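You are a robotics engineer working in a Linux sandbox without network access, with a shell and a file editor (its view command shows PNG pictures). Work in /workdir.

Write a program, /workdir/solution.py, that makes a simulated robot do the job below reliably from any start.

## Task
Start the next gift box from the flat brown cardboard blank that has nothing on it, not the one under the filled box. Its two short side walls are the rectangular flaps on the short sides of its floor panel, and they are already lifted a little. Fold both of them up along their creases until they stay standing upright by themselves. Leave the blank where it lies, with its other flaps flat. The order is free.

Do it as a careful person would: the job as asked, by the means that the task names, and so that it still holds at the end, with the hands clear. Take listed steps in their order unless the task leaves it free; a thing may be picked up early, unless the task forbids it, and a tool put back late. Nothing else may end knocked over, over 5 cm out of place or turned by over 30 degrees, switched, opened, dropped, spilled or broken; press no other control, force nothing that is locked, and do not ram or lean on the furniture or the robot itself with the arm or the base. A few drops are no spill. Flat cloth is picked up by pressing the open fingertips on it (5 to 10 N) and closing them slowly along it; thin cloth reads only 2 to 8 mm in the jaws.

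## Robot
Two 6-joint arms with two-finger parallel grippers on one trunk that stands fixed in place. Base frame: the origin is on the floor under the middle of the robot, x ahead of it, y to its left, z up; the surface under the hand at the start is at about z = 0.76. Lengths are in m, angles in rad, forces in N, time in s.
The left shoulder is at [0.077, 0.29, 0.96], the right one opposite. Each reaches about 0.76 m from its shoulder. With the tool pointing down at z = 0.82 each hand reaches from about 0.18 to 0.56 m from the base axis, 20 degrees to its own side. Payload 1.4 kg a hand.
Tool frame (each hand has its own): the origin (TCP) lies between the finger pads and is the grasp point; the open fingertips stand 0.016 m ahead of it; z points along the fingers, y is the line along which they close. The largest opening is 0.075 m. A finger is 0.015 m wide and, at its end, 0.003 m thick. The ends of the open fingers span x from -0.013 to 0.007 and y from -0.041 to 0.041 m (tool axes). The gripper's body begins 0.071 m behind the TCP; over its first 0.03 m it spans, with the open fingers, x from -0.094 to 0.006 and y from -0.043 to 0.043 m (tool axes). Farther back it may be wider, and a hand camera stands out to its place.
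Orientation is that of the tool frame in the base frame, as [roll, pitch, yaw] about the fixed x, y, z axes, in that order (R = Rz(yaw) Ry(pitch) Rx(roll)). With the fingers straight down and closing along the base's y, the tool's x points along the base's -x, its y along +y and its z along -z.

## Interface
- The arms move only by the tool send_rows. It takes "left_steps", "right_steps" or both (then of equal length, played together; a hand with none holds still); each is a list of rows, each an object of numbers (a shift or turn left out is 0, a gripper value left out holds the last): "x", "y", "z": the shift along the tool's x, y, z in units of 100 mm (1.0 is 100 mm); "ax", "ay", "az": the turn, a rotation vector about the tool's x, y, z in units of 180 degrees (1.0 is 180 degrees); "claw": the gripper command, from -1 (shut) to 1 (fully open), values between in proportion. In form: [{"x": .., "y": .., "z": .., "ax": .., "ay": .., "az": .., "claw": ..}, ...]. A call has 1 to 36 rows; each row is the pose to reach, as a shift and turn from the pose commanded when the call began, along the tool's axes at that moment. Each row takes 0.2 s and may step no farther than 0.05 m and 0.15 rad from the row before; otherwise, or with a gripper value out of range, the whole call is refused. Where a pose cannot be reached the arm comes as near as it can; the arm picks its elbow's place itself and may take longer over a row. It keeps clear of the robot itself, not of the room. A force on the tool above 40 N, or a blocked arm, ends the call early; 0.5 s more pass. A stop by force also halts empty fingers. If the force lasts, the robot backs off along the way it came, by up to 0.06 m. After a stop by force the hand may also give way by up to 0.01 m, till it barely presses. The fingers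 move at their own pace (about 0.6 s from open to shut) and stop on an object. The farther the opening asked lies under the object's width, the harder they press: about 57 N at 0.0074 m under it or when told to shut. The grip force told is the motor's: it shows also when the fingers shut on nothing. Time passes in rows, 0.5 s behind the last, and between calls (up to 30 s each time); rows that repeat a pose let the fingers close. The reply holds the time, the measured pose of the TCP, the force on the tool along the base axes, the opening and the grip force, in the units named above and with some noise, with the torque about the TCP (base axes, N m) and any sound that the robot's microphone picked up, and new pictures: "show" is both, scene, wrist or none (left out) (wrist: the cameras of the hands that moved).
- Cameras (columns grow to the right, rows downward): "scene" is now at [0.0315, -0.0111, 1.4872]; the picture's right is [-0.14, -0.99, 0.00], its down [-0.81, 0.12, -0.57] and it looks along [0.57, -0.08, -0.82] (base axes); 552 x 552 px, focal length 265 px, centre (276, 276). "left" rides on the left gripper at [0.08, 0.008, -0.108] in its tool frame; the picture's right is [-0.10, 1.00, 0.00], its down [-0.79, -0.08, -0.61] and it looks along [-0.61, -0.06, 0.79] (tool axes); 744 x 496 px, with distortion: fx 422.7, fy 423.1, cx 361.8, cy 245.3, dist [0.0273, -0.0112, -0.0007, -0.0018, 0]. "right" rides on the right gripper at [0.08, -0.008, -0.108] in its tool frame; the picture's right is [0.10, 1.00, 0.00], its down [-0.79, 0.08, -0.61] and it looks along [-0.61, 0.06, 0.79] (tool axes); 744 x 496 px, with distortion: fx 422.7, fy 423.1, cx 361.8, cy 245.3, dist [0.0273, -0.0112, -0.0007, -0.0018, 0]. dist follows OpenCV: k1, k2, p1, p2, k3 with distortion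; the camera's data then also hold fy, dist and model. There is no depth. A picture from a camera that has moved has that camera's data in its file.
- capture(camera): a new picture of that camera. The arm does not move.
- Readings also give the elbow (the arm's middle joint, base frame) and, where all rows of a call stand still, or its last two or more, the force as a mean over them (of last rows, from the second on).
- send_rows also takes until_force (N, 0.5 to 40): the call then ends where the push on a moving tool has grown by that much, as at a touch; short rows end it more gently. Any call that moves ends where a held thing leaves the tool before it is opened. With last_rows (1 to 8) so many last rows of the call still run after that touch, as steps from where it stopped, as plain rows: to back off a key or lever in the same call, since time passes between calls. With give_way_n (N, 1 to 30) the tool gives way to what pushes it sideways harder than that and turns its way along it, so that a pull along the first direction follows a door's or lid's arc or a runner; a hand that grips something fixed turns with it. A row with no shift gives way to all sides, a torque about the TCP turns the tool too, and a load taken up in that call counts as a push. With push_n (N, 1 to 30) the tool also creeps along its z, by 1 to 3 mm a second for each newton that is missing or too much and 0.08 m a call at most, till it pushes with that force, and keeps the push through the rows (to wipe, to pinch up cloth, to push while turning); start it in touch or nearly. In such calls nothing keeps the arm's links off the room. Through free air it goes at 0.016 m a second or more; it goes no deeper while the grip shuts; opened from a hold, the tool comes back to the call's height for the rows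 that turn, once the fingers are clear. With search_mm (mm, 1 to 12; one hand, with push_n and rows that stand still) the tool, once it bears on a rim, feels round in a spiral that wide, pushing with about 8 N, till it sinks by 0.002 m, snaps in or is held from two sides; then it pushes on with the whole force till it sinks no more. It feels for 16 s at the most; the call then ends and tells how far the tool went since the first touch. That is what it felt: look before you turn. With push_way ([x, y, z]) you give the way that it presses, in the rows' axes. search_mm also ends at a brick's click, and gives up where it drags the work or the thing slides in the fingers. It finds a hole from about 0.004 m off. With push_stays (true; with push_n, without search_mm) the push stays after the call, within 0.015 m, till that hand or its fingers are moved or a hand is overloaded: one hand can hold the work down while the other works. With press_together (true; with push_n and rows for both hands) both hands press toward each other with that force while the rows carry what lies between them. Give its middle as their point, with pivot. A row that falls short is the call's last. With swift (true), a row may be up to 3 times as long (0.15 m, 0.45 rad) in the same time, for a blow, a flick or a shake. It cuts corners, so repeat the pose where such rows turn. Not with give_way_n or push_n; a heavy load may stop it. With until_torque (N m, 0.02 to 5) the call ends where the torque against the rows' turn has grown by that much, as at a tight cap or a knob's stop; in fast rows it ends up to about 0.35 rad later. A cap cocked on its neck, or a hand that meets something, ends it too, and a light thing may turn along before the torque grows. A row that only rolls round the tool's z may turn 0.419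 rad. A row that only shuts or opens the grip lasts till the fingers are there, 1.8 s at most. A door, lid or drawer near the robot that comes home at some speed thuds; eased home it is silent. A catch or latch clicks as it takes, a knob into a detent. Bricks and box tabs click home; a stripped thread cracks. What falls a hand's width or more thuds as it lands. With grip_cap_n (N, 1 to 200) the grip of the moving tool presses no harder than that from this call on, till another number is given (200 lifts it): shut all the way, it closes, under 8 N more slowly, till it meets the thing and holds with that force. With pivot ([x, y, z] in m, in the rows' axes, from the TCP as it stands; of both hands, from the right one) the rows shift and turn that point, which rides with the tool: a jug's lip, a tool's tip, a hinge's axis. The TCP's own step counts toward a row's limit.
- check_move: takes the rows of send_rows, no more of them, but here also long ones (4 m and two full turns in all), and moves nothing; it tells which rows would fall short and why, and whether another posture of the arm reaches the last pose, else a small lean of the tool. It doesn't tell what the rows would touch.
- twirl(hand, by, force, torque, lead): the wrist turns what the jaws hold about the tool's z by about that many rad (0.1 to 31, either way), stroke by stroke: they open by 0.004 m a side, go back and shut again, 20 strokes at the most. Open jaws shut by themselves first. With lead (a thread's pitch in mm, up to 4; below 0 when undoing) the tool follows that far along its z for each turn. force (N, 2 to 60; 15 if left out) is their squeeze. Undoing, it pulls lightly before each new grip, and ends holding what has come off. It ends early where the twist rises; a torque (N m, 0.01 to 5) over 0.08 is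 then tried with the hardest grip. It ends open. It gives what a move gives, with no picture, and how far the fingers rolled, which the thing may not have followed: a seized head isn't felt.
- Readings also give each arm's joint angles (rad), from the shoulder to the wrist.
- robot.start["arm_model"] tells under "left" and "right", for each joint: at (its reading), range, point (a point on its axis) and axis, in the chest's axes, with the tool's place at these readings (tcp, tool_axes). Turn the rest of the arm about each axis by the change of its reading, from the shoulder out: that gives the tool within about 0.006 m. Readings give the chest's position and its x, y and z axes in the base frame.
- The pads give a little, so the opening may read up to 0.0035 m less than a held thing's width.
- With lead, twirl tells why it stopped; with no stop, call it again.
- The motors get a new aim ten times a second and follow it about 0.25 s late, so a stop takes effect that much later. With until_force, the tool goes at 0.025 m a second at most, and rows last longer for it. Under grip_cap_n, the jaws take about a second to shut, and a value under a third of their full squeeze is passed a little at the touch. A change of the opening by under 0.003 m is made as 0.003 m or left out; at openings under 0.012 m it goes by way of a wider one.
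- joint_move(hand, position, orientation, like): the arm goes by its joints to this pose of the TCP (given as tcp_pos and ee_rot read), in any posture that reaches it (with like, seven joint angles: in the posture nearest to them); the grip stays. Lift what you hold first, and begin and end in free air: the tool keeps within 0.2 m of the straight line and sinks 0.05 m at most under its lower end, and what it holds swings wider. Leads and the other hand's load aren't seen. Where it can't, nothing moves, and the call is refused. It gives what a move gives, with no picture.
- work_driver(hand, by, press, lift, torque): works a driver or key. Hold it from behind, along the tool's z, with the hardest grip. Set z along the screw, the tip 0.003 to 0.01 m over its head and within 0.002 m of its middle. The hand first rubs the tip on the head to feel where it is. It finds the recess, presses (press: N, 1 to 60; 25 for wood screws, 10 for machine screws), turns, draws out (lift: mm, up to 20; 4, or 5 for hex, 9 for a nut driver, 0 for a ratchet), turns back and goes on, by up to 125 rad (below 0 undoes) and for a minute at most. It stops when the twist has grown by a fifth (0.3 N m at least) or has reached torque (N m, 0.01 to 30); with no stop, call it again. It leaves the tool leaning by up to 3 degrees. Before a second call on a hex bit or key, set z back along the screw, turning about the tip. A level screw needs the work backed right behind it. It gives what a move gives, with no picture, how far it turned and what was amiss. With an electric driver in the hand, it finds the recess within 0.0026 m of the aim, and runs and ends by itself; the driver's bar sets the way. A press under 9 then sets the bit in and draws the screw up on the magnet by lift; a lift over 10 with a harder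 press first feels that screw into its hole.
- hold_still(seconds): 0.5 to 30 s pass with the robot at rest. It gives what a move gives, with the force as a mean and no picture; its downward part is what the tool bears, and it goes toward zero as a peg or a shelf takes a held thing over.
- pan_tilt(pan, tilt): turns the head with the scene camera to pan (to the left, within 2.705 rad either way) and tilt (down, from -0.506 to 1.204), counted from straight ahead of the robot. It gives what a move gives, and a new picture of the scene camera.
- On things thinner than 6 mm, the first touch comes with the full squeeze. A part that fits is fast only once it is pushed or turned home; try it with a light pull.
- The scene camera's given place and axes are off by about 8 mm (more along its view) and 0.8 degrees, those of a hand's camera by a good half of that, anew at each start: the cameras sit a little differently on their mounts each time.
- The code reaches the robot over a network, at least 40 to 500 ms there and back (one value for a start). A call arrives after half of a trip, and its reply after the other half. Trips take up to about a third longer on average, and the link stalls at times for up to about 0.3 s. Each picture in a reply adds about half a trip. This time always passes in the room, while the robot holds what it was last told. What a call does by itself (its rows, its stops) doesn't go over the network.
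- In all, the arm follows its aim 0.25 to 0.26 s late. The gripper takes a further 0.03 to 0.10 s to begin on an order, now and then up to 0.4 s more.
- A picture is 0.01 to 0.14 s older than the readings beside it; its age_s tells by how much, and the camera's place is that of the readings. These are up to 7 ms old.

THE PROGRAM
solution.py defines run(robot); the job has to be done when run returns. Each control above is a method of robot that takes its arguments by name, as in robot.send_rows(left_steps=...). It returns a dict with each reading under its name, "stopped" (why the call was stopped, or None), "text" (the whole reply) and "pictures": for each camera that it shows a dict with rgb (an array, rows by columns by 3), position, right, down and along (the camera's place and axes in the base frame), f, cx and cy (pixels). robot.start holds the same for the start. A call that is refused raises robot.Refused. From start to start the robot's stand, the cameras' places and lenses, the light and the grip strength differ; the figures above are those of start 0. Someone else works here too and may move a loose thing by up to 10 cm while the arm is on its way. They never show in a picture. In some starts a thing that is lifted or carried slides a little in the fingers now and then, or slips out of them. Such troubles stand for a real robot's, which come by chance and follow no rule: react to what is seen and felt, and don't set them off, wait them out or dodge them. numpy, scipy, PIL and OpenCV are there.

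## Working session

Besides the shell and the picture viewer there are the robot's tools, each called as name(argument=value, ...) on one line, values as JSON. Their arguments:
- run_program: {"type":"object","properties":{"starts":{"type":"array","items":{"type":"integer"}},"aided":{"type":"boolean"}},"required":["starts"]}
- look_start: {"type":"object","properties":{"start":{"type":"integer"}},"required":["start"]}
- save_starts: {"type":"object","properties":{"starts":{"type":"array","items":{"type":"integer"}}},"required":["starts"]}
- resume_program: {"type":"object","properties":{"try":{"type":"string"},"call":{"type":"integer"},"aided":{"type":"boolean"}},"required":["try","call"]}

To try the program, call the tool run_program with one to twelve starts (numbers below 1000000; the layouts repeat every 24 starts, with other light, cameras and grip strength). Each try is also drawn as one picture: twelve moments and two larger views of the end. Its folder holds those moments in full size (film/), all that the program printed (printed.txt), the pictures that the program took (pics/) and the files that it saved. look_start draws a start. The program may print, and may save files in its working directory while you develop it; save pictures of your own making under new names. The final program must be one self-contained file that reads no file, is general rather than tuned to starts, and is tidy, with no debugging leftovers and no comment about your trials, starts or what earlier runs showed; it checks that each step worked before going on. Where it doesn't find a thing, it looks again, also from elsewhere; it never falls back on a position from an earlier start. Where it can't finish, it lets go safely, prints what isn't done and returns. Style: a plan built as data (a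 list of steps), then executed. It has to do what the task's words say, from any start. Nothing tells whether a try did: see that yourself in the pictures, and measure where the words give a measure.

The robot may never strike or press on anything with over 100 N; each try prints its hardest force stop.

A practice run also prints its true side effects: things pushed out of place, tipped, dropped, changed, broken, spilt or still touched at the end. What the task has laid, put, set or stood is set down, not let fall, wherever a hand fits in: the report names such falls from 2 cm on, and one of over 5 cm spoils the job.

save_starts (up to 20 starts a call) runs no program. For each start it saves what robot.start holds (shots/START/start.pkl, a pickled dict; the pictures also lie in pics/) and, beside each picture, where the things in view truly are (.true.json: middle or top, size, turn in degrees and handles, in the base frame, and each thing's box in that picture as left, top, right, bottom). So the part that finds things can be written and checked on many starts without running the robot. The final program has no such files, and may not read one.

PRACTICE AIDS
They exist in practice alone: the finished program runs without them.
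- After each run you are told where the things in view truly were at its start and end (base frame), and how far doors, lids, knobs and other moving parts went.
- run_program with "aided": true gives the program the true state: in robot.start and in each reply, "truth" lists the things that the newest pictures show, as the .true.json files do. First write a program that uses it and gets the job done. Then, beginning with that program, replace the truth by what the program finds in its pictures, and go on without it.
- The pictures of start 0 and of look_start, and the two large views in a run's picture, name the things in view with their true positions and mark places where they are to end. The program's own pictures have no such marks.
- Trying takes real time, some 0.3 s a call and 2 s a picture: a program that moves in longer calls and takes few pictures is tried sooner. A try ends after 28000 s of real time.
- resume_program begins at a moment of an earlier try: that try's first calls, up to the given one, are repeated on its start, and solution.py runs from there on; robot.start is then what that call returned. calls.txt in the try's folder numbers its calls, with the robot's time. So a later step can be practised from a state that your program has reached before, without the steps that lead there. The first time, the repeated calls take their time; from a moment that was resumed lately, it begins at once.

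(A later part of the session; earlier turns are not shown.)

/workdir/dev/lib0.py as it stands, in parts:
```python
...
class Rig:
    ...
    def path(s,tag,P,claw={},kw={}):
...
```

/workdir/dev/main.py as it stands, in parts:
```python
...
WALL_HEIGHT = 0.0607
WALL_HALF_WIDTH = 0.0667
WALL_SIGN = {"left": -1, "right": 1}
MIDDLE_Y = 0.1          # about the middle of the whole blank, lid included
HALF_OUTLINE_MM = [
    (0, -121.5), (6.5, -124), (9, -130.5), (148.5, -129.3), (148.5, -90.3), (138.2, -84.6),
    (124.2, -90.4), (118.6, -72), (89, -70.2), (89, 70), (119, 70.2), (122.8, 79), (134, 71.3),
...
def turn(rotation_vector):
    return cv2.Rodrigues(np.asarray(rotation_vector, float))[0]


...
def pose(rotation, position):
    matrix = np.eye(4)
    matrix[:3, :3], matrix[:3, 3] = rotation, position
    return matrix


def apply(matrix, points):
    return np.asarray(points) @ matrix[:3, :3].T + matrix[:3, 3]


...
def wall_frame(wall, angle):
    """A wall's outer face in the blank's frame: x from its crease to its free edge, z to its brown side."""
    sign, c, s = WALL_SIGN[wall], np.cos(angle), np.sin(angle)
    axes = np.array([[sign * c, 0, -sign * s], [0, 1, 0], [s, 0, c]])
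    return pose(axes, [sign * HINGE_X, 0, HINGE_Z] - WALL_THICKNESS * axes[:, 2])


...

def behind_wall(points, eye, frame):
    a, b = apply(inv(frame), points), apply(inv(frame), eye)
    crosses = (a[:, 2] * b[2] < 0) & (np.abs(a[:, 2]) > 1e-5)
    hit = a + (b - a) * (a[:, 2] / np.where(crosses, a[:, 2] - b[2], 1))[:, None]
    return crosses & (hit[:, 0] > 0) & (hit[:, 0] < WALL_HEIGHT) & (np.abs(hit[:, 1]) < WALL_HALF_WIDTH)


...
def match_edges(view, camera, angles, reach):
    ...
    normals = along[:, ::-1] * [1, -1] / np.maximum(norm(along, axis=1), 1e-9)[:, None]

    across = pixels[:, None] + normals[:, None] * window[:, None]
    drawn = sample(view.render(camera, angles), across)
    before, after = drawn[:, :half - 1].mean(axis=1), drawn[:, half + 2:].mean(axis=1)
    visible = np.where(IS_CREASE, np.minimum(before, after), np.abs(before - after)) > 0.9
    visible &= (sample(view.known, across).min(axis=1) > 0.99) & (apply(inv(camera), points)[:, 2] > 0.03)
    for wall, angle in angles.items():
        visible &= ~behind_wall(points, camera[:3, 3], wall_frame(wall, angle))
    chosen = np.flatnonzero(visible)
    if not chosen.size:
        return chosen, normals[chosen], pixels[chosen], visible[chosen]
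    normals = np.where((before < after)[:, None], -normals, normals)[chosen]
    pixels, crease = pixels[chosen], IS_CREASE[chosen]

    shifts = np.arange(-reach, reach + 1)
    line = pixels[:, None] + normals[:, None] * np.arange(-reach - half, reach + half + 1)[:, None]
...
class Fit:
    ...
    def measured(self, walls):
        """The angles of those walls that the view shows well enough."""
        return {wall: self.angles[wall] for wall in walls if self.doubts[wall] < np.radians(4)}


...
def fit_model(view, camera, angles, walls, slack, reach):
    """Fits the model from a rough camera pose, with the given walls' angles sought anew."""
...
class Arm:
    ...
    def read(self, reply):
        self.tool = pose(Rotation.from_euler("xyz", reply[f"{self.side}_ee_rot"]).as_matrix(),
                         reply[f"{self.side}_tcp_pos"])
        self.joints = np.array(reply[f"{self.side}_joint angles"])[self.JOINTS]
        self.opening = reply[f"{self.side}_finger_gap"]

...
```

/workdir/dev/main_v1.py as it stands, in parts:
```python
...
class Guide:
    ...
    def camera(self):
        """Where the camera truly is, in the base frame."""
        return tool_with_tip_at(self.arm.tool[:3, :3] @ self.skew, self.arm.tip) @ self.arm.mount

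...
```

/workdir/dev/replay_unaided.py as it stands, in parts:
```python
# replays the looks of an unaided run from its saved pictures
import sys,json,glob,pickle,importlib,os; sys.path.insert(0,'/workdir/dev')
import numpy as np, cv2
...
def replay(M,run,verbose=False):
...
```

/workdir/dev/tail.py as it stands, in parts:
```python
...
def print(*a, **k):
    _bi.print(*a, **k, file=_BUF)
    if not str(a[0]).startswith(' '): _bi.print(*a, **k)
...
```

View /tmp/vis.png

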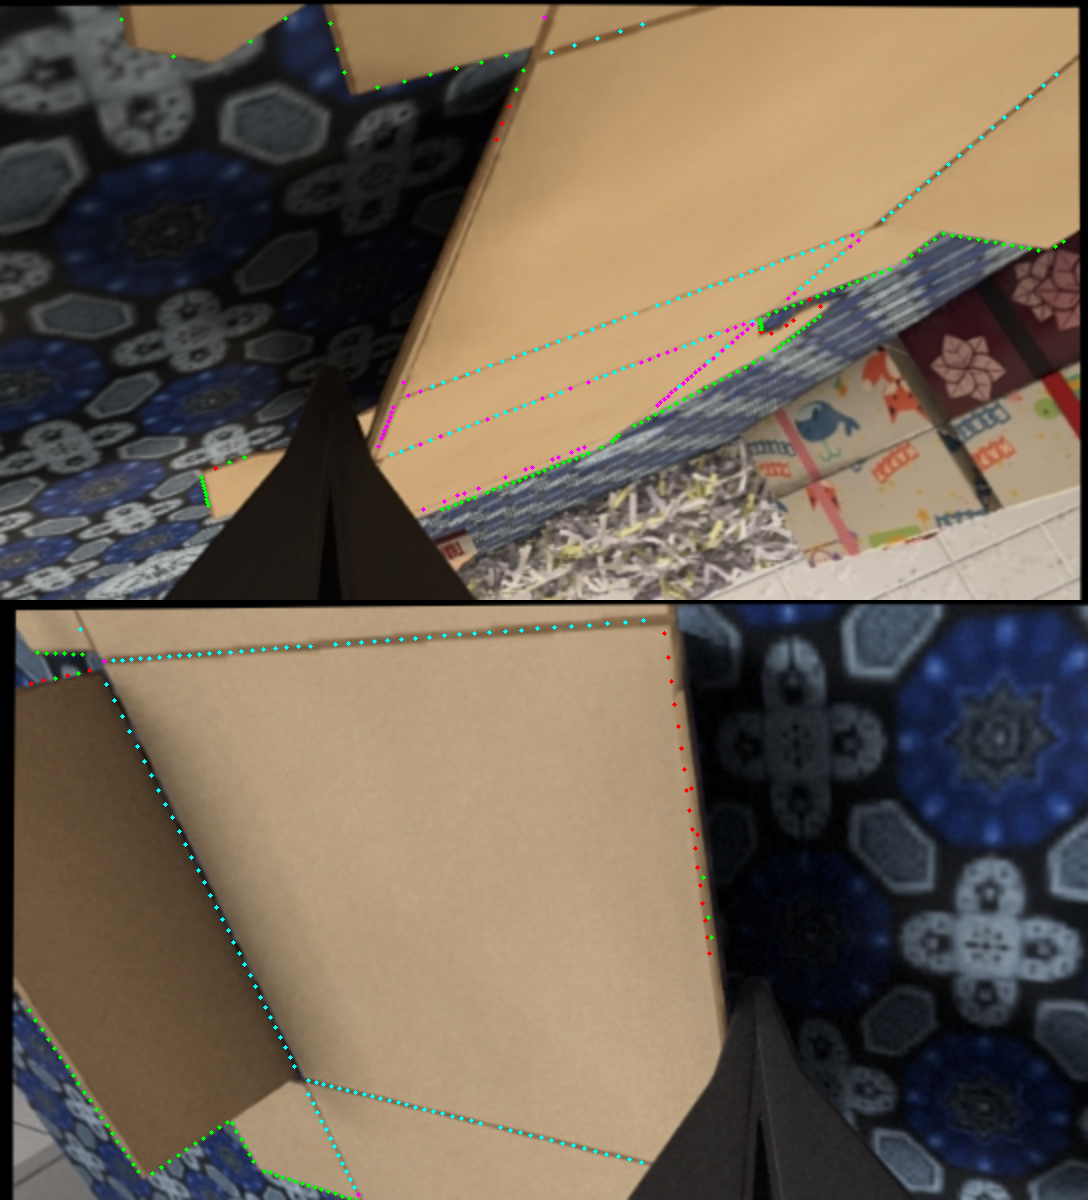

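```bash
cd /workdir; python - <<'EOF'
s=open('dev/main.py').read()
old='''def behind_wall(points, eye, frame):
    a, b = apply(inv(frame), points), apply(inv(frame), eye)
    crosses = (a[:, 2] * b[2] < 0) & (np.abs(a[:, 2]) > 1e-5)
    hit = a + (b - a) * (a[:, 2] / np.where(crosses, a[:, 2] - b[2], 1))[:, None]
    return crosses & (hit[:, 0] > 0) & (hit[:, 0] < WALL_HEIGHT) & (np.abs(hit[:, 1]) < WALL_HALF_WIDTH)
'''
new='''def hidden_by_wall(points, eye, frame):
    """Which points lie behind the wall or, if it is seen edge-on, run together in its plane."""
    a, b = apply(inv(frame), points), apply(inv(frame), eye)
    if abs(b[2]) < EDGE_ON:
        return np.abs(a[:, 2]) < EDGE_ON
    crosses = (a[:, 2] * b[2] < 0) & (np.abs(a[:, 2]) > 1e-5)
    hit = a + (b - a) * (a[:, 2] / np.where(crosses, a[:, 2] - b[2], 1))[:, None]
    return crosses & (hit[:, 0] > 0) & (hit[:, 0] < WALL_HEIGHT) & (np.abs(hit[:, 1]) < WALL_HALF_WIDTH)
'''
assert old in s; s=s.replace(old,new).replace('~behind_wall(','~hidden_by_wall(')
s=s.replace('''MIDDLE_Y = 0.1          # about the middle of the whole blank, lid included
''','''MIDDLE_Y = 0.1          # about the middle of the whole blank, lid included
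EDGE_ON = 0.003         # from this near to its plane, a wall shows only its thickness
''')
for t in (3,4):
    open(f'dev/cand{t}.py','w').write(s.replace('EDGE_ON = 0.003',f'EDGE_ON = 0.00{t}'))
EOF
cat > /tmp/pert2.py <<'EOF'
# perturbed refits of every close look that is near edge-on, over all unaided runs
import sys,glob,pickle,os; sys.path.insert(0,'/workdir/dev')
import numpy as np, cv2, importlib, replay_unaided as RU
from multiprocessing import Pool
cv2.setNumThreads(1)
import main_v9 as B
mods=[importlib.import_module(n) for n in sys.argv[1:]]
def one(run):
    out=[]
    for name,ok,f,args,swing in RU.replay(B,run):
        view,cam,angles,walls,slack,reach=args; w=walls[0]
        eye=B.apply(np.linalg.inv(B.wall_frame(w,f.angles[w])),f.camera[:3,3])[2]
        if abs(eye)>0.012: out.append((run,name,eye,None,f.share)); continue
        res=[]
        for M in mods:
            r=[]
            for seed in range(8):
                g=np.random.default_rng(seed)
                c=M.pose(M.turn(g.normal(0,.003,3))@cam[:3,:3],cam[:3,3]+g.normal(0,.001,3))
                k=M.fit_model(view,c,{q:v+g.normal(0,.01) for q,v in angles.items()},walls,slack,reach)
                r.append((k.sound,k.share,np.degrees(k.angles[w]),bool(k.measured([w])),np.linalg.norm(k.camera[:3,3]-f.camera[:3,3])))
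            res.append(np.array(r,float))
        out.append((run,name,eye,res,f.share))
    return out
with Pool() as p: R=sum(p.map(one,sorted(glob.glob('runs/024*')+glob.glob('runs/025*')),1),[])
far=[r[4] for r in R if r[3] is None]; print('other looks',len(far),'share pct',np.round(np.percentile(far,[0,1,5,50]),2))
for r in sorted((r for r in R if r[3] is not None),key=lambda r:r[2]):
    print(f'{r[0][14:]:>7} {r[1][:5]} eye {r[2]*1e3:5.1f}',*(f'| bad {int(8-a[:,0].sum())} min {a[:,1].min():.2f} meas {int(a[:,3].sum())} ang {a[:,2].min():.1f}-{a[:,2].max():.1f} d {a[:,4].max()*1e3:.1f}' for a in r[3]))
EOF
nproc; time python /tmp/pert2.py main_v9 cand3 cand4
```

```text
2
other looks 542 share pct [0.8 0.9 0.9 1. ]
   4877 075_l eye -11.8 | bad 0 min 0.93 meas 8 ang 61.9-62.7 d 1.0 | bad 0 min 0.93 meas 8 ang 61.9-62.7 d 1.0 | bad 0 min 0.93 meas 8 ang 61.9-62.7 d 1.0
  15033 073_l eye -11.7 | bad 0 min 0.88 meas 8 ang 63.7-63.9 d 0.2 | bad 0 min 0.88 meas 8 ang 63.7-63.9 d 0.2 | bad 0 min 0.88 meas 8 ang 63.7-63.9 d 0.2
   4877 031_r eye -11.5 | bad 0 min 0.90 meas 8 ang 63.2-63.2 d 0.1 | bad 0 min 0.90 meas 8 ang 63.2-63.2 d 0.1 | bad 0 min 0.90 meas 8 ang 63.2-63.2 d 0.1
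 512348 030_r eye -11.1 | bad 0 min 0.99 meas 8 ang 62.6-62.7 d 0.0 | bad 0 min 0.99 meas 8 ang 62.6-62.7 d 0.0 | bad 0 min 0.99 meas 8 ang 62.6-62.7 d 0.0
    103 031_r eye -10.9 | bad 0 min 0.99 meas 8 ang 65.2-65.2 d 0.0 | bad 0 min 0.99 meas 8 ang 65.2-65.2 d 0.0 | bad 0 min 0.99 meas 8 ang 65.2-65.2 d 0.0
    109 027_r eye -10.9 | bad 0 min 0.99 meas 8 ang 57.5-57.5 d 0.0 | bad 0 min 0.99 meas 8 ang 57.5-57.5 d 0.0 | bad 0 min 0.99 meas 8 ang 57.5-57.5 d 0.0
 250981 071_l eye -10.5 | bad 0 min 0.91 meas 8 ang 62.6-62.6 d 0.1 | bad 0 min 0.91 meas 8 ang 62.6-62.6 d 0.1 | bad 0 min 0.91 meas 8 ang 62.6-62.7 d 0.2
 733905 029_r eye -10.1 | bad 0 min 0.98 meas 8 ang 63.4-63.5 d 0.0 | bad 0 min 0.98 meas 8 ang 63.4-63.5 d 0.0 | bad 0 min 0.98 meas 8 ang 63.4-63.5 d 0.0
 377216 028_r eye -10.0 | bad 0 min 0.98 meas 8 ang 56.3-56.3 d 0.1 | bad 0 min 0.98 meas 8 ang 56.3-56.3 d 0.1 | bad 0 min 0.98 meas 8 ang 56.3-56.3 d 0.1
    108 071_l eye  -9.9 | bad 0 min 0.97 meas 8 ang 61.8-61.9 d 0.2 | bad 0 min 0.97 meas 8 ang 61.8-61.9 d 0.2 | bad 0 min 0.97 meas 8 ang 61.8-61.9 d 0.2
 512348 073_l eye  -9.8 | bad 0 min 0.95 meas 8 ang 64.2-64.4 d 0.6 | bad 0 min 0.95 meas 8 ang 64.2-64.4 d 0.6 | bad 0 min 0.95 meas 8 ang 64.2-64.4 d 0.6
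    102 032_r eye  -9.7 | bad 0 min 0.97 meas 8 ang 68.6-68.7 d 0.1 | bad 0 min 0.97 meas 8 ang 68.6-68.7 d 0.1 | bad 0 min 0.97 meas 8 ang 68.6-68.7 d 0.1
    109 071_l eye  -9.7 | bad 0 min 0.91 meas 8 ang 62.6-62.7 d 0.1 | bad 0 min 0.91 meas 8 ang 62.6-62.7 d 0.1 | bad 0 min 0.91 meas 8 ang 62.6-62.7 d 0.1
    107 027_r eye  -9.5 | bad 0 min 1.00 meas 8 ang 53.5-53.5 d 0.1 | bad 0 min 1.00 meas 8 ang 53.5-53.5 d 0.1 | bad 0 min 1.00 meas 8 ang 53.5-53.5 d 0.1
  60119 028_r eye  -9.4 | bad 0 min 0.98 meas 8 ang 55.4-55.4 d 0.1 | bad 0 min 0.98 meas 8 ang 55.4-55.4 d 0.1 | bad 0 min 0.98 meas 8 ang 55.4-55.4 d 0.1
    108 024_r eye  -9.4 | bad 0 min 0.91 meas 8 ang 45.8-45.9 d 0.1 | bad 0 min 0.91 meas 8 ang 45.8-45.9 d 0.1 | bad 0 min 0.91 meas 8 ang 45.8-45.9 d 0.1
    101 028_r eye  -9.1 | bad 0 min 0.99 meas 8 ang 57.0-57.0 d 0.1 | bad 0 min 0.99 meas 8 ang 57.0-57.0 d 0.1 | bad 0 min 0.99 meas 8 ang 57.0-57.0 d 0.1
    100 028_r eye  -9.0 | bad 0 min 0.99 meas 8 ang 55.0-55.0 d 0.1 | bad 0 min 0.99 meas 8 ang 55.0-55.0 d 0.1 | bad 0 min 0.99 meas 8 ang 55.0-55.0 d 0.1
    111 016_r eye  -8.8 | bad 0 min 0.90 meas 8 ang 30.2-30.4 d 2.7 | bad 0 min 0.90 meas 8 ang 30.2-30.4 d 2.7 | bad 0 min 0.90 meas 8 ang 30.2-30.4 d 2.7
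    104 027_r eye  -8.8 | bad 0 min 0.99 meas 8 ang 54.3-54.3 d 0.0 | bad 0 min 0.99 meas 8 ang 54.3-54.3 d 0.0 | bad 0 min 0.99 meas 8 ang 54.3-54.3 d 0.0
 250981 027_r eye  -8.6 | bad 0 min 0.99 meas 8 ang 55.9-55.9 d 0.0 | bad 0 min 0.99 meas 8 ang 55.9-55.9 d 0.0 | bad 0 min 0.99 meas 8 ang 55.9-55.9 d 0.0
    108 017_r eye  -8.6 | bad 0 min 0.91 meas 8 ang 30.5-30.6 d 0.2 | bad 0 min 0.91 meas 8 ang 30.5-30.6 d 0.2 | bad 0 min 0.91 meas 8 ang 30.5-30.6 d 0.2
   1210 019_r eye  -8.2 | bad 0 min 0.88 meas 8 ang 30.2-30.3 d 1.6 | bad 0 min 0.88 meas 8 ang 30.2-30.6 d 1.6 | bad 0 min 0.88 meas 8 ang 30.2-30.7 d 1.6
   1210 026_r eye  -8.0 | bad 0 min 0.91 meas 8 ang 45.2-45.7 d 0.6 | bad 0 min 0.91 meas 8 ang 45.2-45.7 d 0.6 | bad 0 min 0.91 meas 8 ang 45.2-45.7 d 0.6
    111 023_r eye  -7.3 | bad 0 min 0.97 meas 8 ang 46.8-46.8 d 0.1 | bad 0 min 0.97 meas 8 ang 46.8-46.8 d 0.1 | bad 0 min 0.97 meas 8 ang 46.8-46.8 d 0.1
    106 027_r eye  -6.6 | bad 0 min 0.97 meas 8 ang 54.6-54.6 d 0.1 | bad 0 min 0.97 meas 8 ang 54.6-54.6 d 0.1 | bad 0 min 0.97 meas 8 ang 54.6-54.6 d 0.1
  27754 027_r eye  -6.5 | bad 0 min 0.95 meas 8 ang 55.6-55.7 d 0.1 | bad 0 min 0.95 meas 8 ang 55.6-55.7 d 0.1 | bad 0 min 0.95 meas 8 ang 55.6-55.7 d 0.1
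    110 027_r eye  -6.2 | bad 0 min 0.97 meas 8 ang 54.5-54.6 d 0.3 | bad 0 min 0.97 meas 8 ang 54.5-54.6 d 0.3 | bad 0 min 0.97 meas 8 ang 54.5-54.6 d 0.3
  88442 035_r eye  -6.1 | bad 0 min 0.94 meas 8 ang 48.8-49.0 d 0.4 | bad 0 min 0.94 meas 8 ang 48.8-49.0 d 0.4 | bad 0 min 0.99 meas 0 ang 48.0-48.0 d 1.5
    106 017_r eye  -5.9 | bad 0 min 0.89 meas 8 ang 30.6-30.7 d 0.1 | bad 0 min 0.89 meas 8 ang 30.6-30.7 d 0.1 | bad 0 min 0.89 meas 8 ang 30.6-30.7 d 0.1
   1210 076_l eye  -5.9 | bad 0 min 0.94 meas 8 ang 62.3-62.4 d 0.3 | bad 0 min 0.86 meas 5 ang 60.0-62.4 d 1.1 | bad 0 min 0.86 meas 5 ang 60.0-62.4 d 1.1
 999871 069_l eye  -5.7 | bad 0 min 0.92 meas 8 ang 60.1-60.3 d 0.2 | bad 0 min 0.92 meas 8 ang 60.1-60.3 d 0.2 | bad 0 min 0.92 meas 8 ang 60.1-60.3 d 0.2
    111 070_l eye  -5.4 | bad 0 min 0.94 meas 7 ang 63.0-65.8 d 1.7 | bad 0 min 0.94 meas 7 ang 63.0-65.8 d 1.7 | bad 0 min 0.94 meas 7 ang 63.0-65.8 d 1.7
  60119 018_r eye  -4.9 | bad 0 min 0.86 meas 8 ang 30.8-30.8 d 0.5 | bad 0 min 0.86 meas 7 ang 30.0-30.8 d 1.6 | bad 0 min 0.98 meas 0 ang 30.0-30.0 d 1.6
 130567 028_r eye  -4.8 | bad 0 min 0.96 meas 8 ang 55.9-55.9 d 0.1 | bad 0 min 0.95 meas 5 ang 54.0-55.9 d 0.4 | bad 0 min 0.95 meas 5 ang 54.0-55.9 d 0.4
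 512348 028_r eye  -4.7 | bad 0 min 0.98 meas 8 ang 53.2-53.2 d 0.0 | bad 0 min 0.98 meas 8 ang 53.2-53.2 d 0.0 | bad 0 min 0.98 meas 8 ang 53.2-53.2 d 0.0
 130567 085_l eye  -4.5 | bad 0 min 0.89 meas 8 ang 60.1-60.5 d 0.5 | bad 0 min 0.89 meas 8 ang 60.1-60.5 d 0.5 | bad 0 min 0.89 meas 8 ang 59.9-60.2 d 0.8
  15033 028_r eye  -4.5 | bad 0 min 0.97 meas 8 ang 54.5-54.5 d 0.1 | bad 0 min 0.97 meas 8 ang 54.5-54.5 d 0.1 | bad 0 min 0.99 meas 0 ang 54.0-54.0 d 0.2
    102 070_l eye  -4.4 | bad 0 min 0.96 meas 8 ang 59.1-59.5 d 0.5 | bad 0 min 0.96 meas 8 ang 59.1-59.5 d 0.5 | bad 0 min 0.96 meas 8 ang 59.1-59.5 d 0.5
    110 073_l eye  -4.0 | bad 0 min 0.90 meas 8 ang 57.8-57.9 d 0.1 | bad 0 min 0.87 meas 0 ang 57.0-57.0 d 0.5 | bad 0 min 0.87 meas 0 ang 57.0-57.0 d 0.5
    107 073_l eye  -3.9 | bad 0 min 0.89 meas 5 ang 60.0-62.6 d 2.3 | bad 0 min 0.89 meas 4 ang 60.0-62.6 d 2.3 | bad 0 min 0.89 meas 0 ang 60.0-63.0 d 2.3
    104 071_l eye  -3.2 | bad 1 min 0.77 meas 4 ang 57.0-61.0 d 3.7 | bad 0 min 0.82 meas 2 ang 57.0-60.0 d 0.4 | bad 0 min 0.88 meas 0 ang 57.0-60.0 d 0.3
    108 022_r eye  -3.1 | bad 0 min 0.88 meas 8 ang 37.4-37.4 d 0.0 | bad 0 min 0.90 meas 0 ang 36.0-36.0 d 0.1 | bad 0 min 0.90 meas 0 ang 36.0-36.0 d 0.1
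  60119 072_l eye  -3.1 | bad 0 min 0.88 meas 7 ang 60.0-62.5 d 1.7 | bad 0 min 0.88 meas 4 ang 60.0-62.5 d 1.8 | bad 0 min 0.88 meas 0 ang 60.0-60.0 d 1.8
  60119 025_r eye  -3.0 | bad 0 min 0.96 meas 8 ang 46.0-46.0 d 0.1 | bad 0 min 0.99 meas 0 ang 45.0-45.0 d 0.3 | bad 0 min 0.99 meas 0 ang 45.0-45.0 d 0.3
 377216 076_l eye  -2.9 | bad 0 min 0.90 meas 8 ang 60.5-60.6 d 0.3 | bad 0 min 0.91 meas 0 ang 60.0-60.0 d 1.2 | bad 0 min 0.91 meas 0 ang 60.0-60.0 d 1.2
   4877 029_r eye  -2.9 | bad 0 min 0.87 meas 8 ang 51.9-52.2 d 0.8 | bad 0 min 0.89 meas 0 ang 51.0-51.0 d 1.0 | bad 0 min 0.88 meas 0 ang 51.0-51.0 d 2.2
 733905 071_l eye  -2.6 | bad 0 min 0.94 meas 8 ang 57.0-57.5 d 0.7 | bad 0 min 0.92 meas 1 ang 56.7-57.0 d 1.0 | bad 0 min 0.92 meas 0 ang 57.0-57.0 d 1.0
    101 075_l eye  -2.6 | bad 0 min 0.91 meas 8 ang 59.8-59.9 d 0.1 | bad 0 min 0.91 meas 0 ang 60.0-60.0 d 1.1 | bad 0 min 0.91 meas 0 ang 60.0-60.0 d 1.1
   4877 019_r eye  -2.6 | bad 0 min 0.89 meas 8 ang 29.0-30.8 d 1.9 | bad 0 min 0.93 meas 0 ang 30.0-30.0 d 2.9 | bad 0 min 0.95 meas 0 ang 30.0-30.0 d 2.2
  88442 089_l eye  -2.6 | bad 0 min 0.85 meas 8 ang 65.0-65.7 d 1.2 | bad 0 min 0.85 meas 1 ang 63.0-66.0 d 2.6 | bad 2 min 0.73 meas 0 ang 63.0-66.0 d 2.5
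 999871 026_r eye  -2.5 | bad 0 min 0.96 meas 8 ang 57.2-57.2 d 0.1 | bad 0 min 0.97 meas 0 ang 57.0-57.0 d 0.1 | bad 0 min 0.97 meas 0 ang 57.0-57.0 d 0.1
 130567 069_l eye  -2.2 | bad 3 min 0.76 meas 2 ang 60.0-60.2 d 2.5 | bad 0 min 0.88 meas 0 ang 60.0-60.0 d 2.5 | bad 0 min 0.88 meas 0 ang 60.0-60.0 d 2.5
    105 029_r eye  -2.2 | bad 0 min 0.97 meas 8 ang 54.2-54.3 d 0.1 | bad 0 min 0.99 meas 0 ang 54.0-54.0 d 0.4 | bad 0 min 0.99 meas 0 ang 54.0-54.0 d 0.4
    108 020_r eye  -1.9 | bad 0 min 0.86 meas 7 ang 30.1-30.9 d 0.1 | bad 0 min 0.92 meas 0 ang 30.0-30.0 d 1.1 | bad 0 min 0.92 meas 0 ang 30.0-30.0 d 1.2
  88442 040_r eye  -1.8 | bad 0 min 0.93 meas 8 ang 50.8-50.9 d 0.3 | bad 0 min 0.95 meas 0 ang 51.0-51.0 d 0.7 | bad 0 min 0.95 meas 0 ang 51.0-51.0 d 0.7
    102 030_r eye  -1.8 | bad 0 min 0.96 meas 8 ang 59.4-59.5 d 0.1 | bad 0 min 0.90 meas 1 ang 59.2-60.0 d 0.4 | bad 0 min 0.99 meas 0 ang 60.0-60.0 d 0.4
    106 024_r eye  -1.7 | bad 0 min 0.79 meas 6 ang 44.1-46.0 d 2.8 | bad 0 min 0.96 meas 0 ang 45.0-45.0 d 0.4 | bad 0 min 0.96 meas 0 ang 45.0-45.0 d 0.4
  27754 024_r eye  -1.7 | bad 0 min 0.79 meas 7 ang 45.4-47.4 d 3.1 | bad 0 min 0.93 meas 0 ang 45.0-45.0 d 2.3 | bad 0 min 0.93 meas 0 ang 45.0-45.0 d 2.3
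    101 025_r eye  -1.2 | bad 0 min 0.95 meas 8 ang 47.7-47.7 d 0.2 | bad 0 min 1.00 meas 0 ang 45.0-48.0 d 2.3 | bad 0 min 1.00 meas 0 ang 45.0-48.0 d 2.3
    104 024_r eye  -1.1 | bad 0 min 0.81 meas 2 ang 45.0-45.8 d 2.4 | bad 0 min 1.00 meas 0 ang 45.0-45.0 d 2.4 | bad 0 min 1.00 meas 0 ang 45.0-45.0 d 2.4
    107 024_r eye  -0.7 | bad 0 min 0.86 meas 8 ang 44.0-45.2 d 2.7 | bad 0 min 1.00 meas 0 ang 45.0-45.0 d 0.1 | bad 0 min 1.00 meas 0 ang 45.0-45.0 d 0.1
  27754 017_r eye  -0.6 | bad 0 min 0.89 meas 8 ang 30.4-31.4 d 0.2 | bad 0 min 0.97 meas 0 ang 30.0-30.0 d 1.1 | bad 0 min 0.99 meas 0 ang 30.0-30.0 d 0.5
   1210 024_r eye  -0.2 | bad 0 min 0.89 meas 6 ang 35.0-36.9 d 1.5 | bad 0 min 0.93 meas 0 ang 36.0-36.0 d 2.8 | bad 0 min 0.93 meas 0 ang 36.0-36.0 d 2.8
 377216 025_r eye  -0.1 | bad 0 min 0.79 meas 0 ang 45.0-45.0 d 0.1 | bad 0 min 0.99 meas 0 ang 45.0-45.0 d 0.1 | bad 0 min 0.99 meas 0 ang 45.0-45.0 d 0.1
    100 072_l eye   0.0 | bad 4 min 0.72 meas 1 ang 62.2-63.0 d 0.2 | bad 0 min 0.92 meas 0 ang 63.0-63.0 d 0.2 | bad 0 min 0.92 meas 0 ang 63.0-63.0 d 0.2
    110 025_r eye   0.1 | bad 0 min 0.79 meas 8 ang 45.4-45.6 d 0.2 | bad 0 min 0.99 meas 0 ang 45.0-45.0 d 0.2 | bad 0 min 0.99 meas 0 ang 45.0-45.0 d 0.2
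  88442 024_r eye   0.5 | bad 2 min 0.75 meas 2 ang 46.8-48.0 d 0.7 | bad 0 min 0.93 meas 0 ang 48.0-48.0 d 0.7 | bad 0 min 0.93 meas 0 ang 48.0-48.0 d 0.7
    111 021_r eye   0.6 | bad 0 min 0.91 meas 0 ang 36.0-36.0 d 0.1 | bad 0 min 0.98 meas 0 ang 36.0-36.0 d 0.3 | bad 0 min 0.98 meas 0 ang 36.0-36.0 d 0.3
    111 019_r eye   0.6 | bad 0 min 0.81 meas 2 ang 30.0-31.1 d 0.3 | bad 0 min 0.93 meas 0 ang 30.0-30.0 d 0.6 | bad 0 min 0.92 meas 0 ang 30.0-30.0 d 0.7
    100 018_r eye   0.7 | bad 0 min 0.89 meas 8 ang 30.2-30.4 d 0.2 | bad 0 min 0.95 meas 0 ang 30.0-30.0 d 0.2 | bad 0 min 0.95 meas 0 ang 30.0-30.0 d 0.2
   1210 021_r eye   0.8 | bad 0 min 0.91 meas 0 ang 30.0-30.0 d 0.1 | bad 0 min 0.97 meas 0 ang 30.0-30.0 d 0.4 | bad 0 min 0.96 meas 0 ang 30.0-30.0 d 0.7
    103 029_r eye   0.8 | bad 0 min 0.98 meas 3 ang 54.0-55.9 d 0.1 | bad 0 min 0.98 meas 2 ang 54.0-55.9 d 0.1 | bad 0 min 0.99 meas 0 ang 54.0-54.0 d 0.1
    100 025_r eye   1.0 | bad 0 min 0.96 meas 0 ang 45.0-45.0 d 0.1 | bad 0 min 0.98 meas 0 ang 45.0-45.0 d 0.1 | bad 0 min 0.98 meas 0 ang 45.0-45.0 d 0.1
  27754 020_r eye   1.6 | bad 0 min 0.88 meas 7 ang 30.8-32.9 d 3.3 | bad 0 min 0.98 meas 0 ang 30.0-33.0 d 0.7 | bad 0 min 0.99 meas 0 ang 33.0-33.0 d 0.8
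 512348 025_r eye   1.8 | bad 0 min 0.88 meas 7 ang 43.3-44.9 d 3.2 | bad 0 min 0.97 meas 0 ang 42.0-45.0 d 0.2 | bad 0 min 0.98 meas 0 ang 42.0-45.0 d 0.2
    109 024_r eye   1.8 | bad 0 min 0.97 meas 0 ang 45.0-45.0 d 0.0 | bad 0 min 1.00 meas 0 ang 45.0-45.0 d 0.5 | bad 0 min 1.00 meas 0 ang 45.0-45.0 d 0.5
 250981 024_r eye   1.9 | bad 0 min 0.99 meas 0 ang 45.0-45.0 d 0.0 | bad 0 min 0.99 meas 0 ang 45.0-45.0 d 0.3 | bad 0 min 0.99 meas 0 ang 45.0-45.0 d 0.3
    103 075_l eye   1.9 | bad 0 min 0.90 meas 0 ang 57.0-57.0 d 0.3 | bad 0 min 0.90 meas 0 ang 57.0-57.0 d 0.3 | bad 0 min 0.90 meas 0 ang 57.0-57.0 d 0.3
    106 020_r eye   2.0 | bad 0 min 0.88 meas 8 ang 29.5-29.5 d 0.3 | bad 0 min 0.97 meas 0 ang 30.0-30.0 d 1.4 | bad 0 min 0.97 meas 0 ang 30.0-30.0 d 1.6
  88442 017_r eye   2.0 | bad 0 min 0.86 meas 8 ang 31.2-31.3 d 0.3 | bad 2 min 0.78 meas 7 ang 30.0-33.0 d 0.4 | bad 2 min 0.78 meas 5 ang 30.0-33.0 d 0.4
 250981 017_r eye   2.3 | bad 0 min 0.92 meas 8 ang 30.8-31.0 d 0.4 | bad 0 min 0.98 meas 0 ang 30.0-30.0 d 0.6 | bad 0 min 0.97 meas 1 ang 30.0-30.5 d 0.6
   4877 026_r eye   2.3 | bad 0 min 0.78 meas 7 ang 42.5-44.8 d 3.3 | bad 0 min 0.79 meas 1 ang 42.0-45.0 d 3.0 | bad 0 min 0.79 meas 0 ang 42.0-45.0 d 3.0
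    107 017_r eye   2.4 | bad 0 min 0.94 meas 8 ang 29.3-32.1 d 3.9 | bad 0 min 1.00 meas 0 ang 30.0-30.0 d 0.3 | bad 0 min 1.00 meas 0 ang 30.0-30.0 d 0.4
 512348 018_r eye   2.5 | bad 0 min 0.93 meas 8 ang 28.6-28.7 d 0.3 | bad 0 min 0.99 meas 0 ang 30.0-30.0 d 1.1 | bad 0 min 1.00 meas 0 ang 30.0-30.0 d 1.2
    110 017_r eye   2.5 | bad 0 min 0.86 meas 8 ang 29.6-32.3 d 3.1 | bad 0 min 0.97 meas 0 ang 30.0-30.0 d 0.2 | bad 0 min 1.00 meas 0 ang 30.0-30.0 d 0.4
  60119 021_r eye   2.6 | bad 0 min 0.92 meas 8 ang 30.7-30.8 d 0.1 | bad 0 min 0.95 meas 0 ang 30.0-30.0 d 1.6 | bad 0 min 0.93 meas 0 ang 30.0-30.0 d 1.8
 377216 018_r eye   2.8 | bad 0 min 0.95 meas 8 ang 31.2-31.2 d 0.2 | bad 0 min 0.95 meas 8 ang 31.1-31.2 d 0.3 | bad 0 min 0.95 meas 3 ang 30.0-33.0 d 0.4
    104 017_r eye   2.9 | bad 0 min 0.90 meas 8 ang 29.1-32.4 d 3.5 | bad 0 min 1.00 meas 0 ang 30.0-30.0 d 1.3 | bad 0 min 1.00 meas 0 ang 30.0-30.0 d 1.3
    109 017_r eye   2.9 | bad 0 min 0.97 meas 8 ang 31.0-31.1 d 0.2 | bad 0 min 0.93 meas 8 ang 31.0-31.1 d 0.2 | bad 0 min 0.93 meas 6 ang 31.0-33.0 d 0.5
    105 019_r eye   3.1 | bad 0 min 0.92 meas 8 ang 30.9-31.0 d 0.6 | bad 0 min 0.92 meas 8 ang 30.5-31.0 d 0.6 | bad 0 min 0.92 meas 8 ang 30.6-31.0 d 0.6
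    101 018_r eye   3.1 | bad 0 min 0.88 meas 8 ang 29.8-30.9 d 0.8 | bad 0 min 0.88 meas 1 ang 29.9-30.0 d 1.2 | bad 0 min 1.00 meas 0 ang 30.0-33.0 d 1.3
 733905 027_r eye   3.2 | bad 0 min 0.98 meas 0 ang 51.0-51.0 d 0.0 | bad 0 min 0.98 meas 0 ang 51.0-51.0 d 0.2 | bad 0 min 0.99 meas 0 ang 51.0-51.0 d 0.2
  15033 026_r eye   3.5 | bad 2 min 0.77 meas 6 ang 45.9-48.0 d 0.2 | bad 0 min 0.99 meas 5 ang 45.9-48.0 d 0.3 | bad 0 min 0.99 meas 0 ang 45.0-48.0 d 0.3
  60119 023_r eye   3.5 | bad 0 min 0.96 meas 8 ang 36.7-36.7 d 0.1 | bad 0 min 0.95 meas 8 ang 36.7-36.7 d 0.1 | bad 0 min 0.97 meas 0 ang 36.0-36.0 d 0.3
  27754 022_r eye   3.9 | bad 0 min 0.94 meas 8 ang 36.6-36.6 d 0.1 | bad 0 min 0.94 meas 8 ang 36.6-36.6 d 0.1 | bad 0 min 0.98 meas 0 ang 36.0-36.0 d 0.4
 130567 025_r eye   4.3 | bad 0 min 0.96 meas 8 ang 45.7-45.8 d 0.0 | bad 0 min 0.96 meas 8 ang 45.7-45.8 d 0.1 | bad 0 min 0.96 meas 8 ang 45.7-45.7 d 0.1
    104 020_r eye   4.3 | bad 0 min 0.92 meas 8 ang 30.8-30.9 d 0.0 | bad 0 min 0.92 meas 8 ang 30.8-30.9 d 0.0 | bad 0 min 0.92 meas 8 ang 30.8-30.9 d 0.0
 512348 020_r eye   4.5 | bad 0 min 0.94 meas 8 ang 30.8-30.8 d 0.1 | bad 0 min 0.94 meas 8 ang 30.8-30.8 d 0.1 | bad 0 min 0.94 meas 8 ang 30.8-30.8 d 0.1
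    102 018_r eye   4.7 | bad 0 min 0.91 meas 8 ang 31.0-31.1 d 0.3 | bad 0 min 0.93 meas 8 ang 31.0-31.2 d 0.6 | bad 0 min 0.91 meas 8 ang 31.0-31.2 d 0.6
  15033 018_r eye   5.0 | bad 0 min 0.96 meas 8 ang 31.1-31.2 d 0.5 | bad 0 min 0.95 meas 8 ang 31.1-31.2 d 0.5 | bad 0 min 0.95 meas 8 ang 31.1-31.2 d 0.5
   4877 021_r eye   5.2 | bad 0 min 0.82 meas 8 ang 29.9-31.0 d 3.4 | bad 0 min 0.82 meas 8 ang 29.7-31.0 d 3.4 | bad 0 min 0.82 meas 8 ang 29.8-31.0 d 3.4
    106 022_r eye   5.2 | bad 0 min 0.91 meas 8 ang 34.2-34.2 d 0.0 | bad 0 min 0.94 meas 0 ang 36.0-36.0 d 0.2 | bad 0 min 0.93 meas 2 ang 34.2-36.0 d 0.2
    102 028_r eye   5.2 | bad 0 min 0.97 meas 8 ang 50.2-50.2 d 0.1 | bad 0 min 0.97 meas 8 ang 50.2-50.2 d 0.1 | bad 0 min 0.97 meas 6 ang 50.2-51.0 d 0.3
    105 026_r eye   5.4 | bad 0 min 0.96 meas 8 ang 45.3-45.3 d 0.1 | bad 0 min 0.96 meas 8 ang 45.3-45.3 d 0.1 | bad 0 min 0.96 meas 8 ang 45.3-45.3 d 0.1
    107 020_r eye   5.4 | bad 0 min 0.96 meas 8 ang 30.8-30.8 d 0.0 | bad 0 min 0.96 meas 8 ang 30.8-30.8 d 0.0 | bad 0 min 0.96 meas 8 ang 30.8-30.8 d 0.1
 733905 017_r eye   5.8 | bad 0 min 0.97 meas 8 ang 30.8-30.8 d 0.1 | bad 0 min 0.97 meas 8 ang 30.8-30.8 d 0.1 | bad 0 min 0.97 meas 8 ang 30.8-30.8 d 0.1
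    110 022_r eye   6.1 | bad 0 min 0.97 meas 8 ang 36.3-36.3 d 0.0 | bad 0 min 0.97 meas 8 ang 36.3-36.3 d 0.0 | bad 0 min 0.97 meas 8 ang 36.3-36.3 d 0.0
 512348 023_r eye   6.1 | bad 0 min 0.93 meas 8 ang 35.9-35.9 d 0.1 | bad 0 min 0.93 meas 8 ang 35.9-35.9 d 0.1 | bad 0 min 0.93 meas 8 ang 35.9-35.9 d 0.1
    104 022_r eye   6.2 | bad 0 min 0.96 meas 8 ang 36.3-36.3 d 0.0 | bad 0 min 0.96 meas 8 ang 36.3-36.3 d 0.0 | bad 0 min 0.96 meas 8 ang 36.3-36.3 d 0.0
    106 069_l eye   6.4 | bad 0 min 0.87 meas 8 ang 53.1-53.7 d 0.6 | bad 0 min 0.87 meas 8 ang 53.1-53.6 d 0.4 | bad 0 min 0.87 meas 8 ang 53.1-53.6 d 0.5
    110 020_r eye   6.4 | bad 0 min 0.92 meas 8 ang 30.7-30.8 d 0.0 | bad 0 min 0.92 meas 8 ang 30.7-30.8 d 0.0 | bad 0 min 0.92 meas 8 ang 30.7-30.8 d 0.1
    100 021_r eye   6.5 | bad 0 min 0.94 meas 8 ang 31.0-31.1 d 0.1 | bad 0 min 0.94 meas 8 ang 31.0-31.1 d 0.3 | bad 0 min 0.94 meas 8 ang 31.0-31.1 d 0.1
    101 023_r eye   6.6 | bad 0 min 0.95 meas 8 ang 36.9-36.9 d 0.0 | bad 0 min 0.95 meas 8 ang 36.9-36.9 d 0.0 | bad 0 min 0.95 meas 8 ang 36.9-36.9 d 0.1
 130567 018_r eye   6.6 | bad 0 min 0.94 meas 8 ang 30.6-30.8 d 1.1 | bad 0 min 0.94 meas 8 ang 30.6-30.8 d 1.1 | bad 0 min 0.94 meas 8 ang 30.6-30.8 d 1.1
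    101 021_r eye   6.8 | bad 0 min 0.93 meas 8 ang 31.0-31.0 d 0.0 | bad 0 min 0.93 meas 8 ang 31.0-31.0 d 0.0 | bad 0 min 0.93 meas 8 ang 31.0-31.0 d 0.1
    103 026_r eye   6.8 | bad 0 min 0.93 meas 8 ang 45.0-45.1 d 0.0 | bad 0 min 0.93 meas 8 ang 45.0-45.1 d 0.0 | bad 0 min 0.93 meas 8 ang 45.0-45.1 d 0.0
 377216 020_r eye   6.9 | bad 0 min 0.94 meas 8 ang 31.0-31.0 d 0.0 | bad 0 min 0.94 meas 8 ang 31.0-31.0 d 0.0 | bad 0 min 0.94 meas 6 ang 31.0-33.0 d 0.4
 377216 023_r eye   6.9 | bad 0 min 0.95 meas 8 ang 36.4-36.4 d 0.1 | bad 0 min 0.95 meas 8 ang 36.4-36.5 d 0.3 | bad 0 min 0.95 meas 8 ang 36.4-36.5 d 0.3
    100 023_r eye   7.1 | bad 0 min 0.93 meas 8 ang 36.7-36.8 d 0.1 | bad 0 min 0.93 meas 8 ang 36.7-36.8 d 0.1 | bad 0 min 0.93 meas 8 ang 36.7-36.8 d 0.1
   4877 024_r eye   7.2 | bad 1 min 0.78 meas 8 ang 34.8-35.6 d 1.6 | bad 1 min 0.78 meas 8 ang 34.6-35.6 d 1.3 | bad 1 min 0.78 meas 8 ang 34.6-35.5 d 1.3
    107 022_r eye   7.2 | bad 0 min 0.97 meas 8 ang 34.8-34.8 d 0.0 | bad 0 min 0.97 meas 8 ang 34.8-34.8 d 0.1 | bad 0 min 0.97 meas 8 ang 34.8-34.8 d 0.1
 999871 024_r eye   7.6 | bad 0 min 0.97 meas 8 ang 47.2-47.4 d 0.2 | bad 0 min 0.97 meas 8 ang 47.2-47.4 d 0.2 | bad 0 min 0.97 meas 8 ang 47.2-47.4 d 0.2
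    109 022_r eye   7.8 | bad 0 min 0.95 meas 8 ang 37.5-37.5 d 0.0 | bad 0 min 0.95 meas 8 ang 37.5-37.5 d 0.0 | bad 0 min 0.95 meas 8 ang 37.5-37.5 d 0.0
    105 072_l eye   8.3 | bad 0 min 0.92 meas 8 ang 50.0-50.1 d 0.2 | bad 0 min 0.92 meas 8 ang 50.0-50.1 d 0.2 | bad 0 min 0.92 meas 8 ang 50.0-50.1 d 0.2
  88442 022_r eye   8.4 | bad 0 min 0.90 meas 8 ang 38.3-38.4 d 0.1 | bad 0 min 0.90 meas 8 ang 38.3-38.4 d 0.1 | bad 0 min 0.90 meas 8 ang 38.3-38.4 d 0.1
    103 019_r eye   8.4 | bad 0 min 0.93 meas 8 ang 30.8-31.0 d 0.9 | bad 0 min 0.93 meas 8 ang 30.8-31.0 d 0.9 | bad 0 min 0.93 meas 8 ang 30.8-31.0 d 0.9
 733905 024_r eye   8.4 | bad 0 min 0.99 meas 8 ang 43.9-44.0 d 0.1 | bad 0 min 0.99 meas 8 ang 43.9-44.0 d 0.1 | bad 0 min 0.99 meas 8 ang 43.9-44.0 d 0.1
   4877 073_l eye   8.9 | bad 0 min 0.91 meas 8 ang 50.8-51.5 d 0.7 | bad 0 min 0.91 meas 8 ang 50.7-51.3 d 0.8 | bad 0 min 0.91 meas 8 ang 50.7-51.3 d 0.8
 250981 022_r eye   9.3 | bad 0 min 0.98 meas 8 ang 36.6-36.6 d 0.0 | bad 0 min 0.98 meas 8 ang 36.6-36.6 d 0.0 | bad 0 min 0.98 meas 8 ang 36.6-36.6 d 0.0
 250981 020_r eye   9.8 | bad 0 min 0.95 meas 8 ang 30.8-30.9 d 0.1 | bad 0 min 0.95 meas 8 ang 30.8-30.9 d 0.1 | bad 0 min 0.95 meas 8 ang 30.8-30.9 d 0.1
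  88442 020_r eye   9.9 | bad 0 min 0.90 meas 8 ang 31.6-31.7 d 0.3 | bad 0 min 0.90 meas 8 ang 31.6-31.7 d 0.3 | bad 0 min 0.90 meas 8 ang 31.6-31.7 d 0.3
 130567 023_r eye  10.6 | bad 0 min 0.95 meas 8 ang 36.8-36.9 d 0.1 | bad 0 min 0.95 meas 8 ang 36.8-36.9 d 0.1 | bad 0 min 0.95 meas 8 ang 36.8-36.9 d 0.1
    102 025_r eye  10.6 | bad 0 min 0.94 meas 8 ang 41.7-41.7 d 0.0 | bad 0 min 0.94 meas 8 ang 41.7-41.7 d 0.0 | bad 0 min 0.94 meas 8 ang 41.7-41.7 d 0.0
    108 015_r eye  10.7 | bad 0 min 0.93 meas 8 ang 30.1-30.8 d 4.6 | bad 0 min 0.93 meas 8 ang 30.1-30.8 d 4.6 | bad 0 min 0.93 meas 8 ang 30.1-30.8 d 4.6
  27754 071_l eye  10.7 | bad 0 min 0.96 meas 8 ang 52.9-53.1 d 0.2 | bad 0 min 0.96 meas 8 ang 52.9-53.1 d 0.2 | bad 0 min 0.96 meas 8 ang 52.9-53.1 d 0.2
    102 021_r eye  10.9 | bad 0 min 0.88 meas 8 ang 31.0-31.0 d 0.0 | bad 0 min 0.88 meas 8 ang 31.0-31.0 d 0.0 | bad 0 min 0.88 meas 8 ang 31.0-31.0 d 0.0
 999871 017_r eye  11.0 | bad 0 min 0.96 meas 8 ang 31.1-31.2 d 0.1 | bad 0 min 0.96 meas 8 ang 31.1-31.2 d 0.1 | bad 0 min 0.96 meas 8 ang 31.1-31.2 d 0.1
    105 021_r eye  11.2 | bad 0 min 0.92 meas 8 ang 30.9-30.9 d 0.0 | bad 0 min 0.92 meas 8 ang 30.9-30.9 d 0.0 | bad 0 min 0.92 meas 8 ang 30.9-30.9 d 0.0
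  15033 023_r eye  11.3 | bad 0 min 0.97 meas 8 ang 36.7-36.8 d 0.1 | bad 0 min 0.97 meas 8 ang 36.7-36.8 d 0.1 | bad 0 min 0.97 meas 8 ang 36.7-36.8 d 0.1
  15033 021_r eye  11.5 | bad 0 min 0.96 meas 8 ang 31.2-31.3 d 0.2 | bad 0 min 0.96 meas 8 ang 31.2-31.3 d 0.2 | bad 0 min 0.96 meas 8 ang 31.2-31.3 d 0.2
    109 020_r eye  11.8 | bad 0 min 0.92 meas 8 ang 31.1-31.1 d 0.1 | bad 0 min 0.92 meas 8 ang 31.1-31.1 d 0.1 | bad 0 min 0.92 meas 8 ang 31.1-31.1 d 0.1
real	5m8.537s
user	9m51.800s
sys	0m1.005s
```

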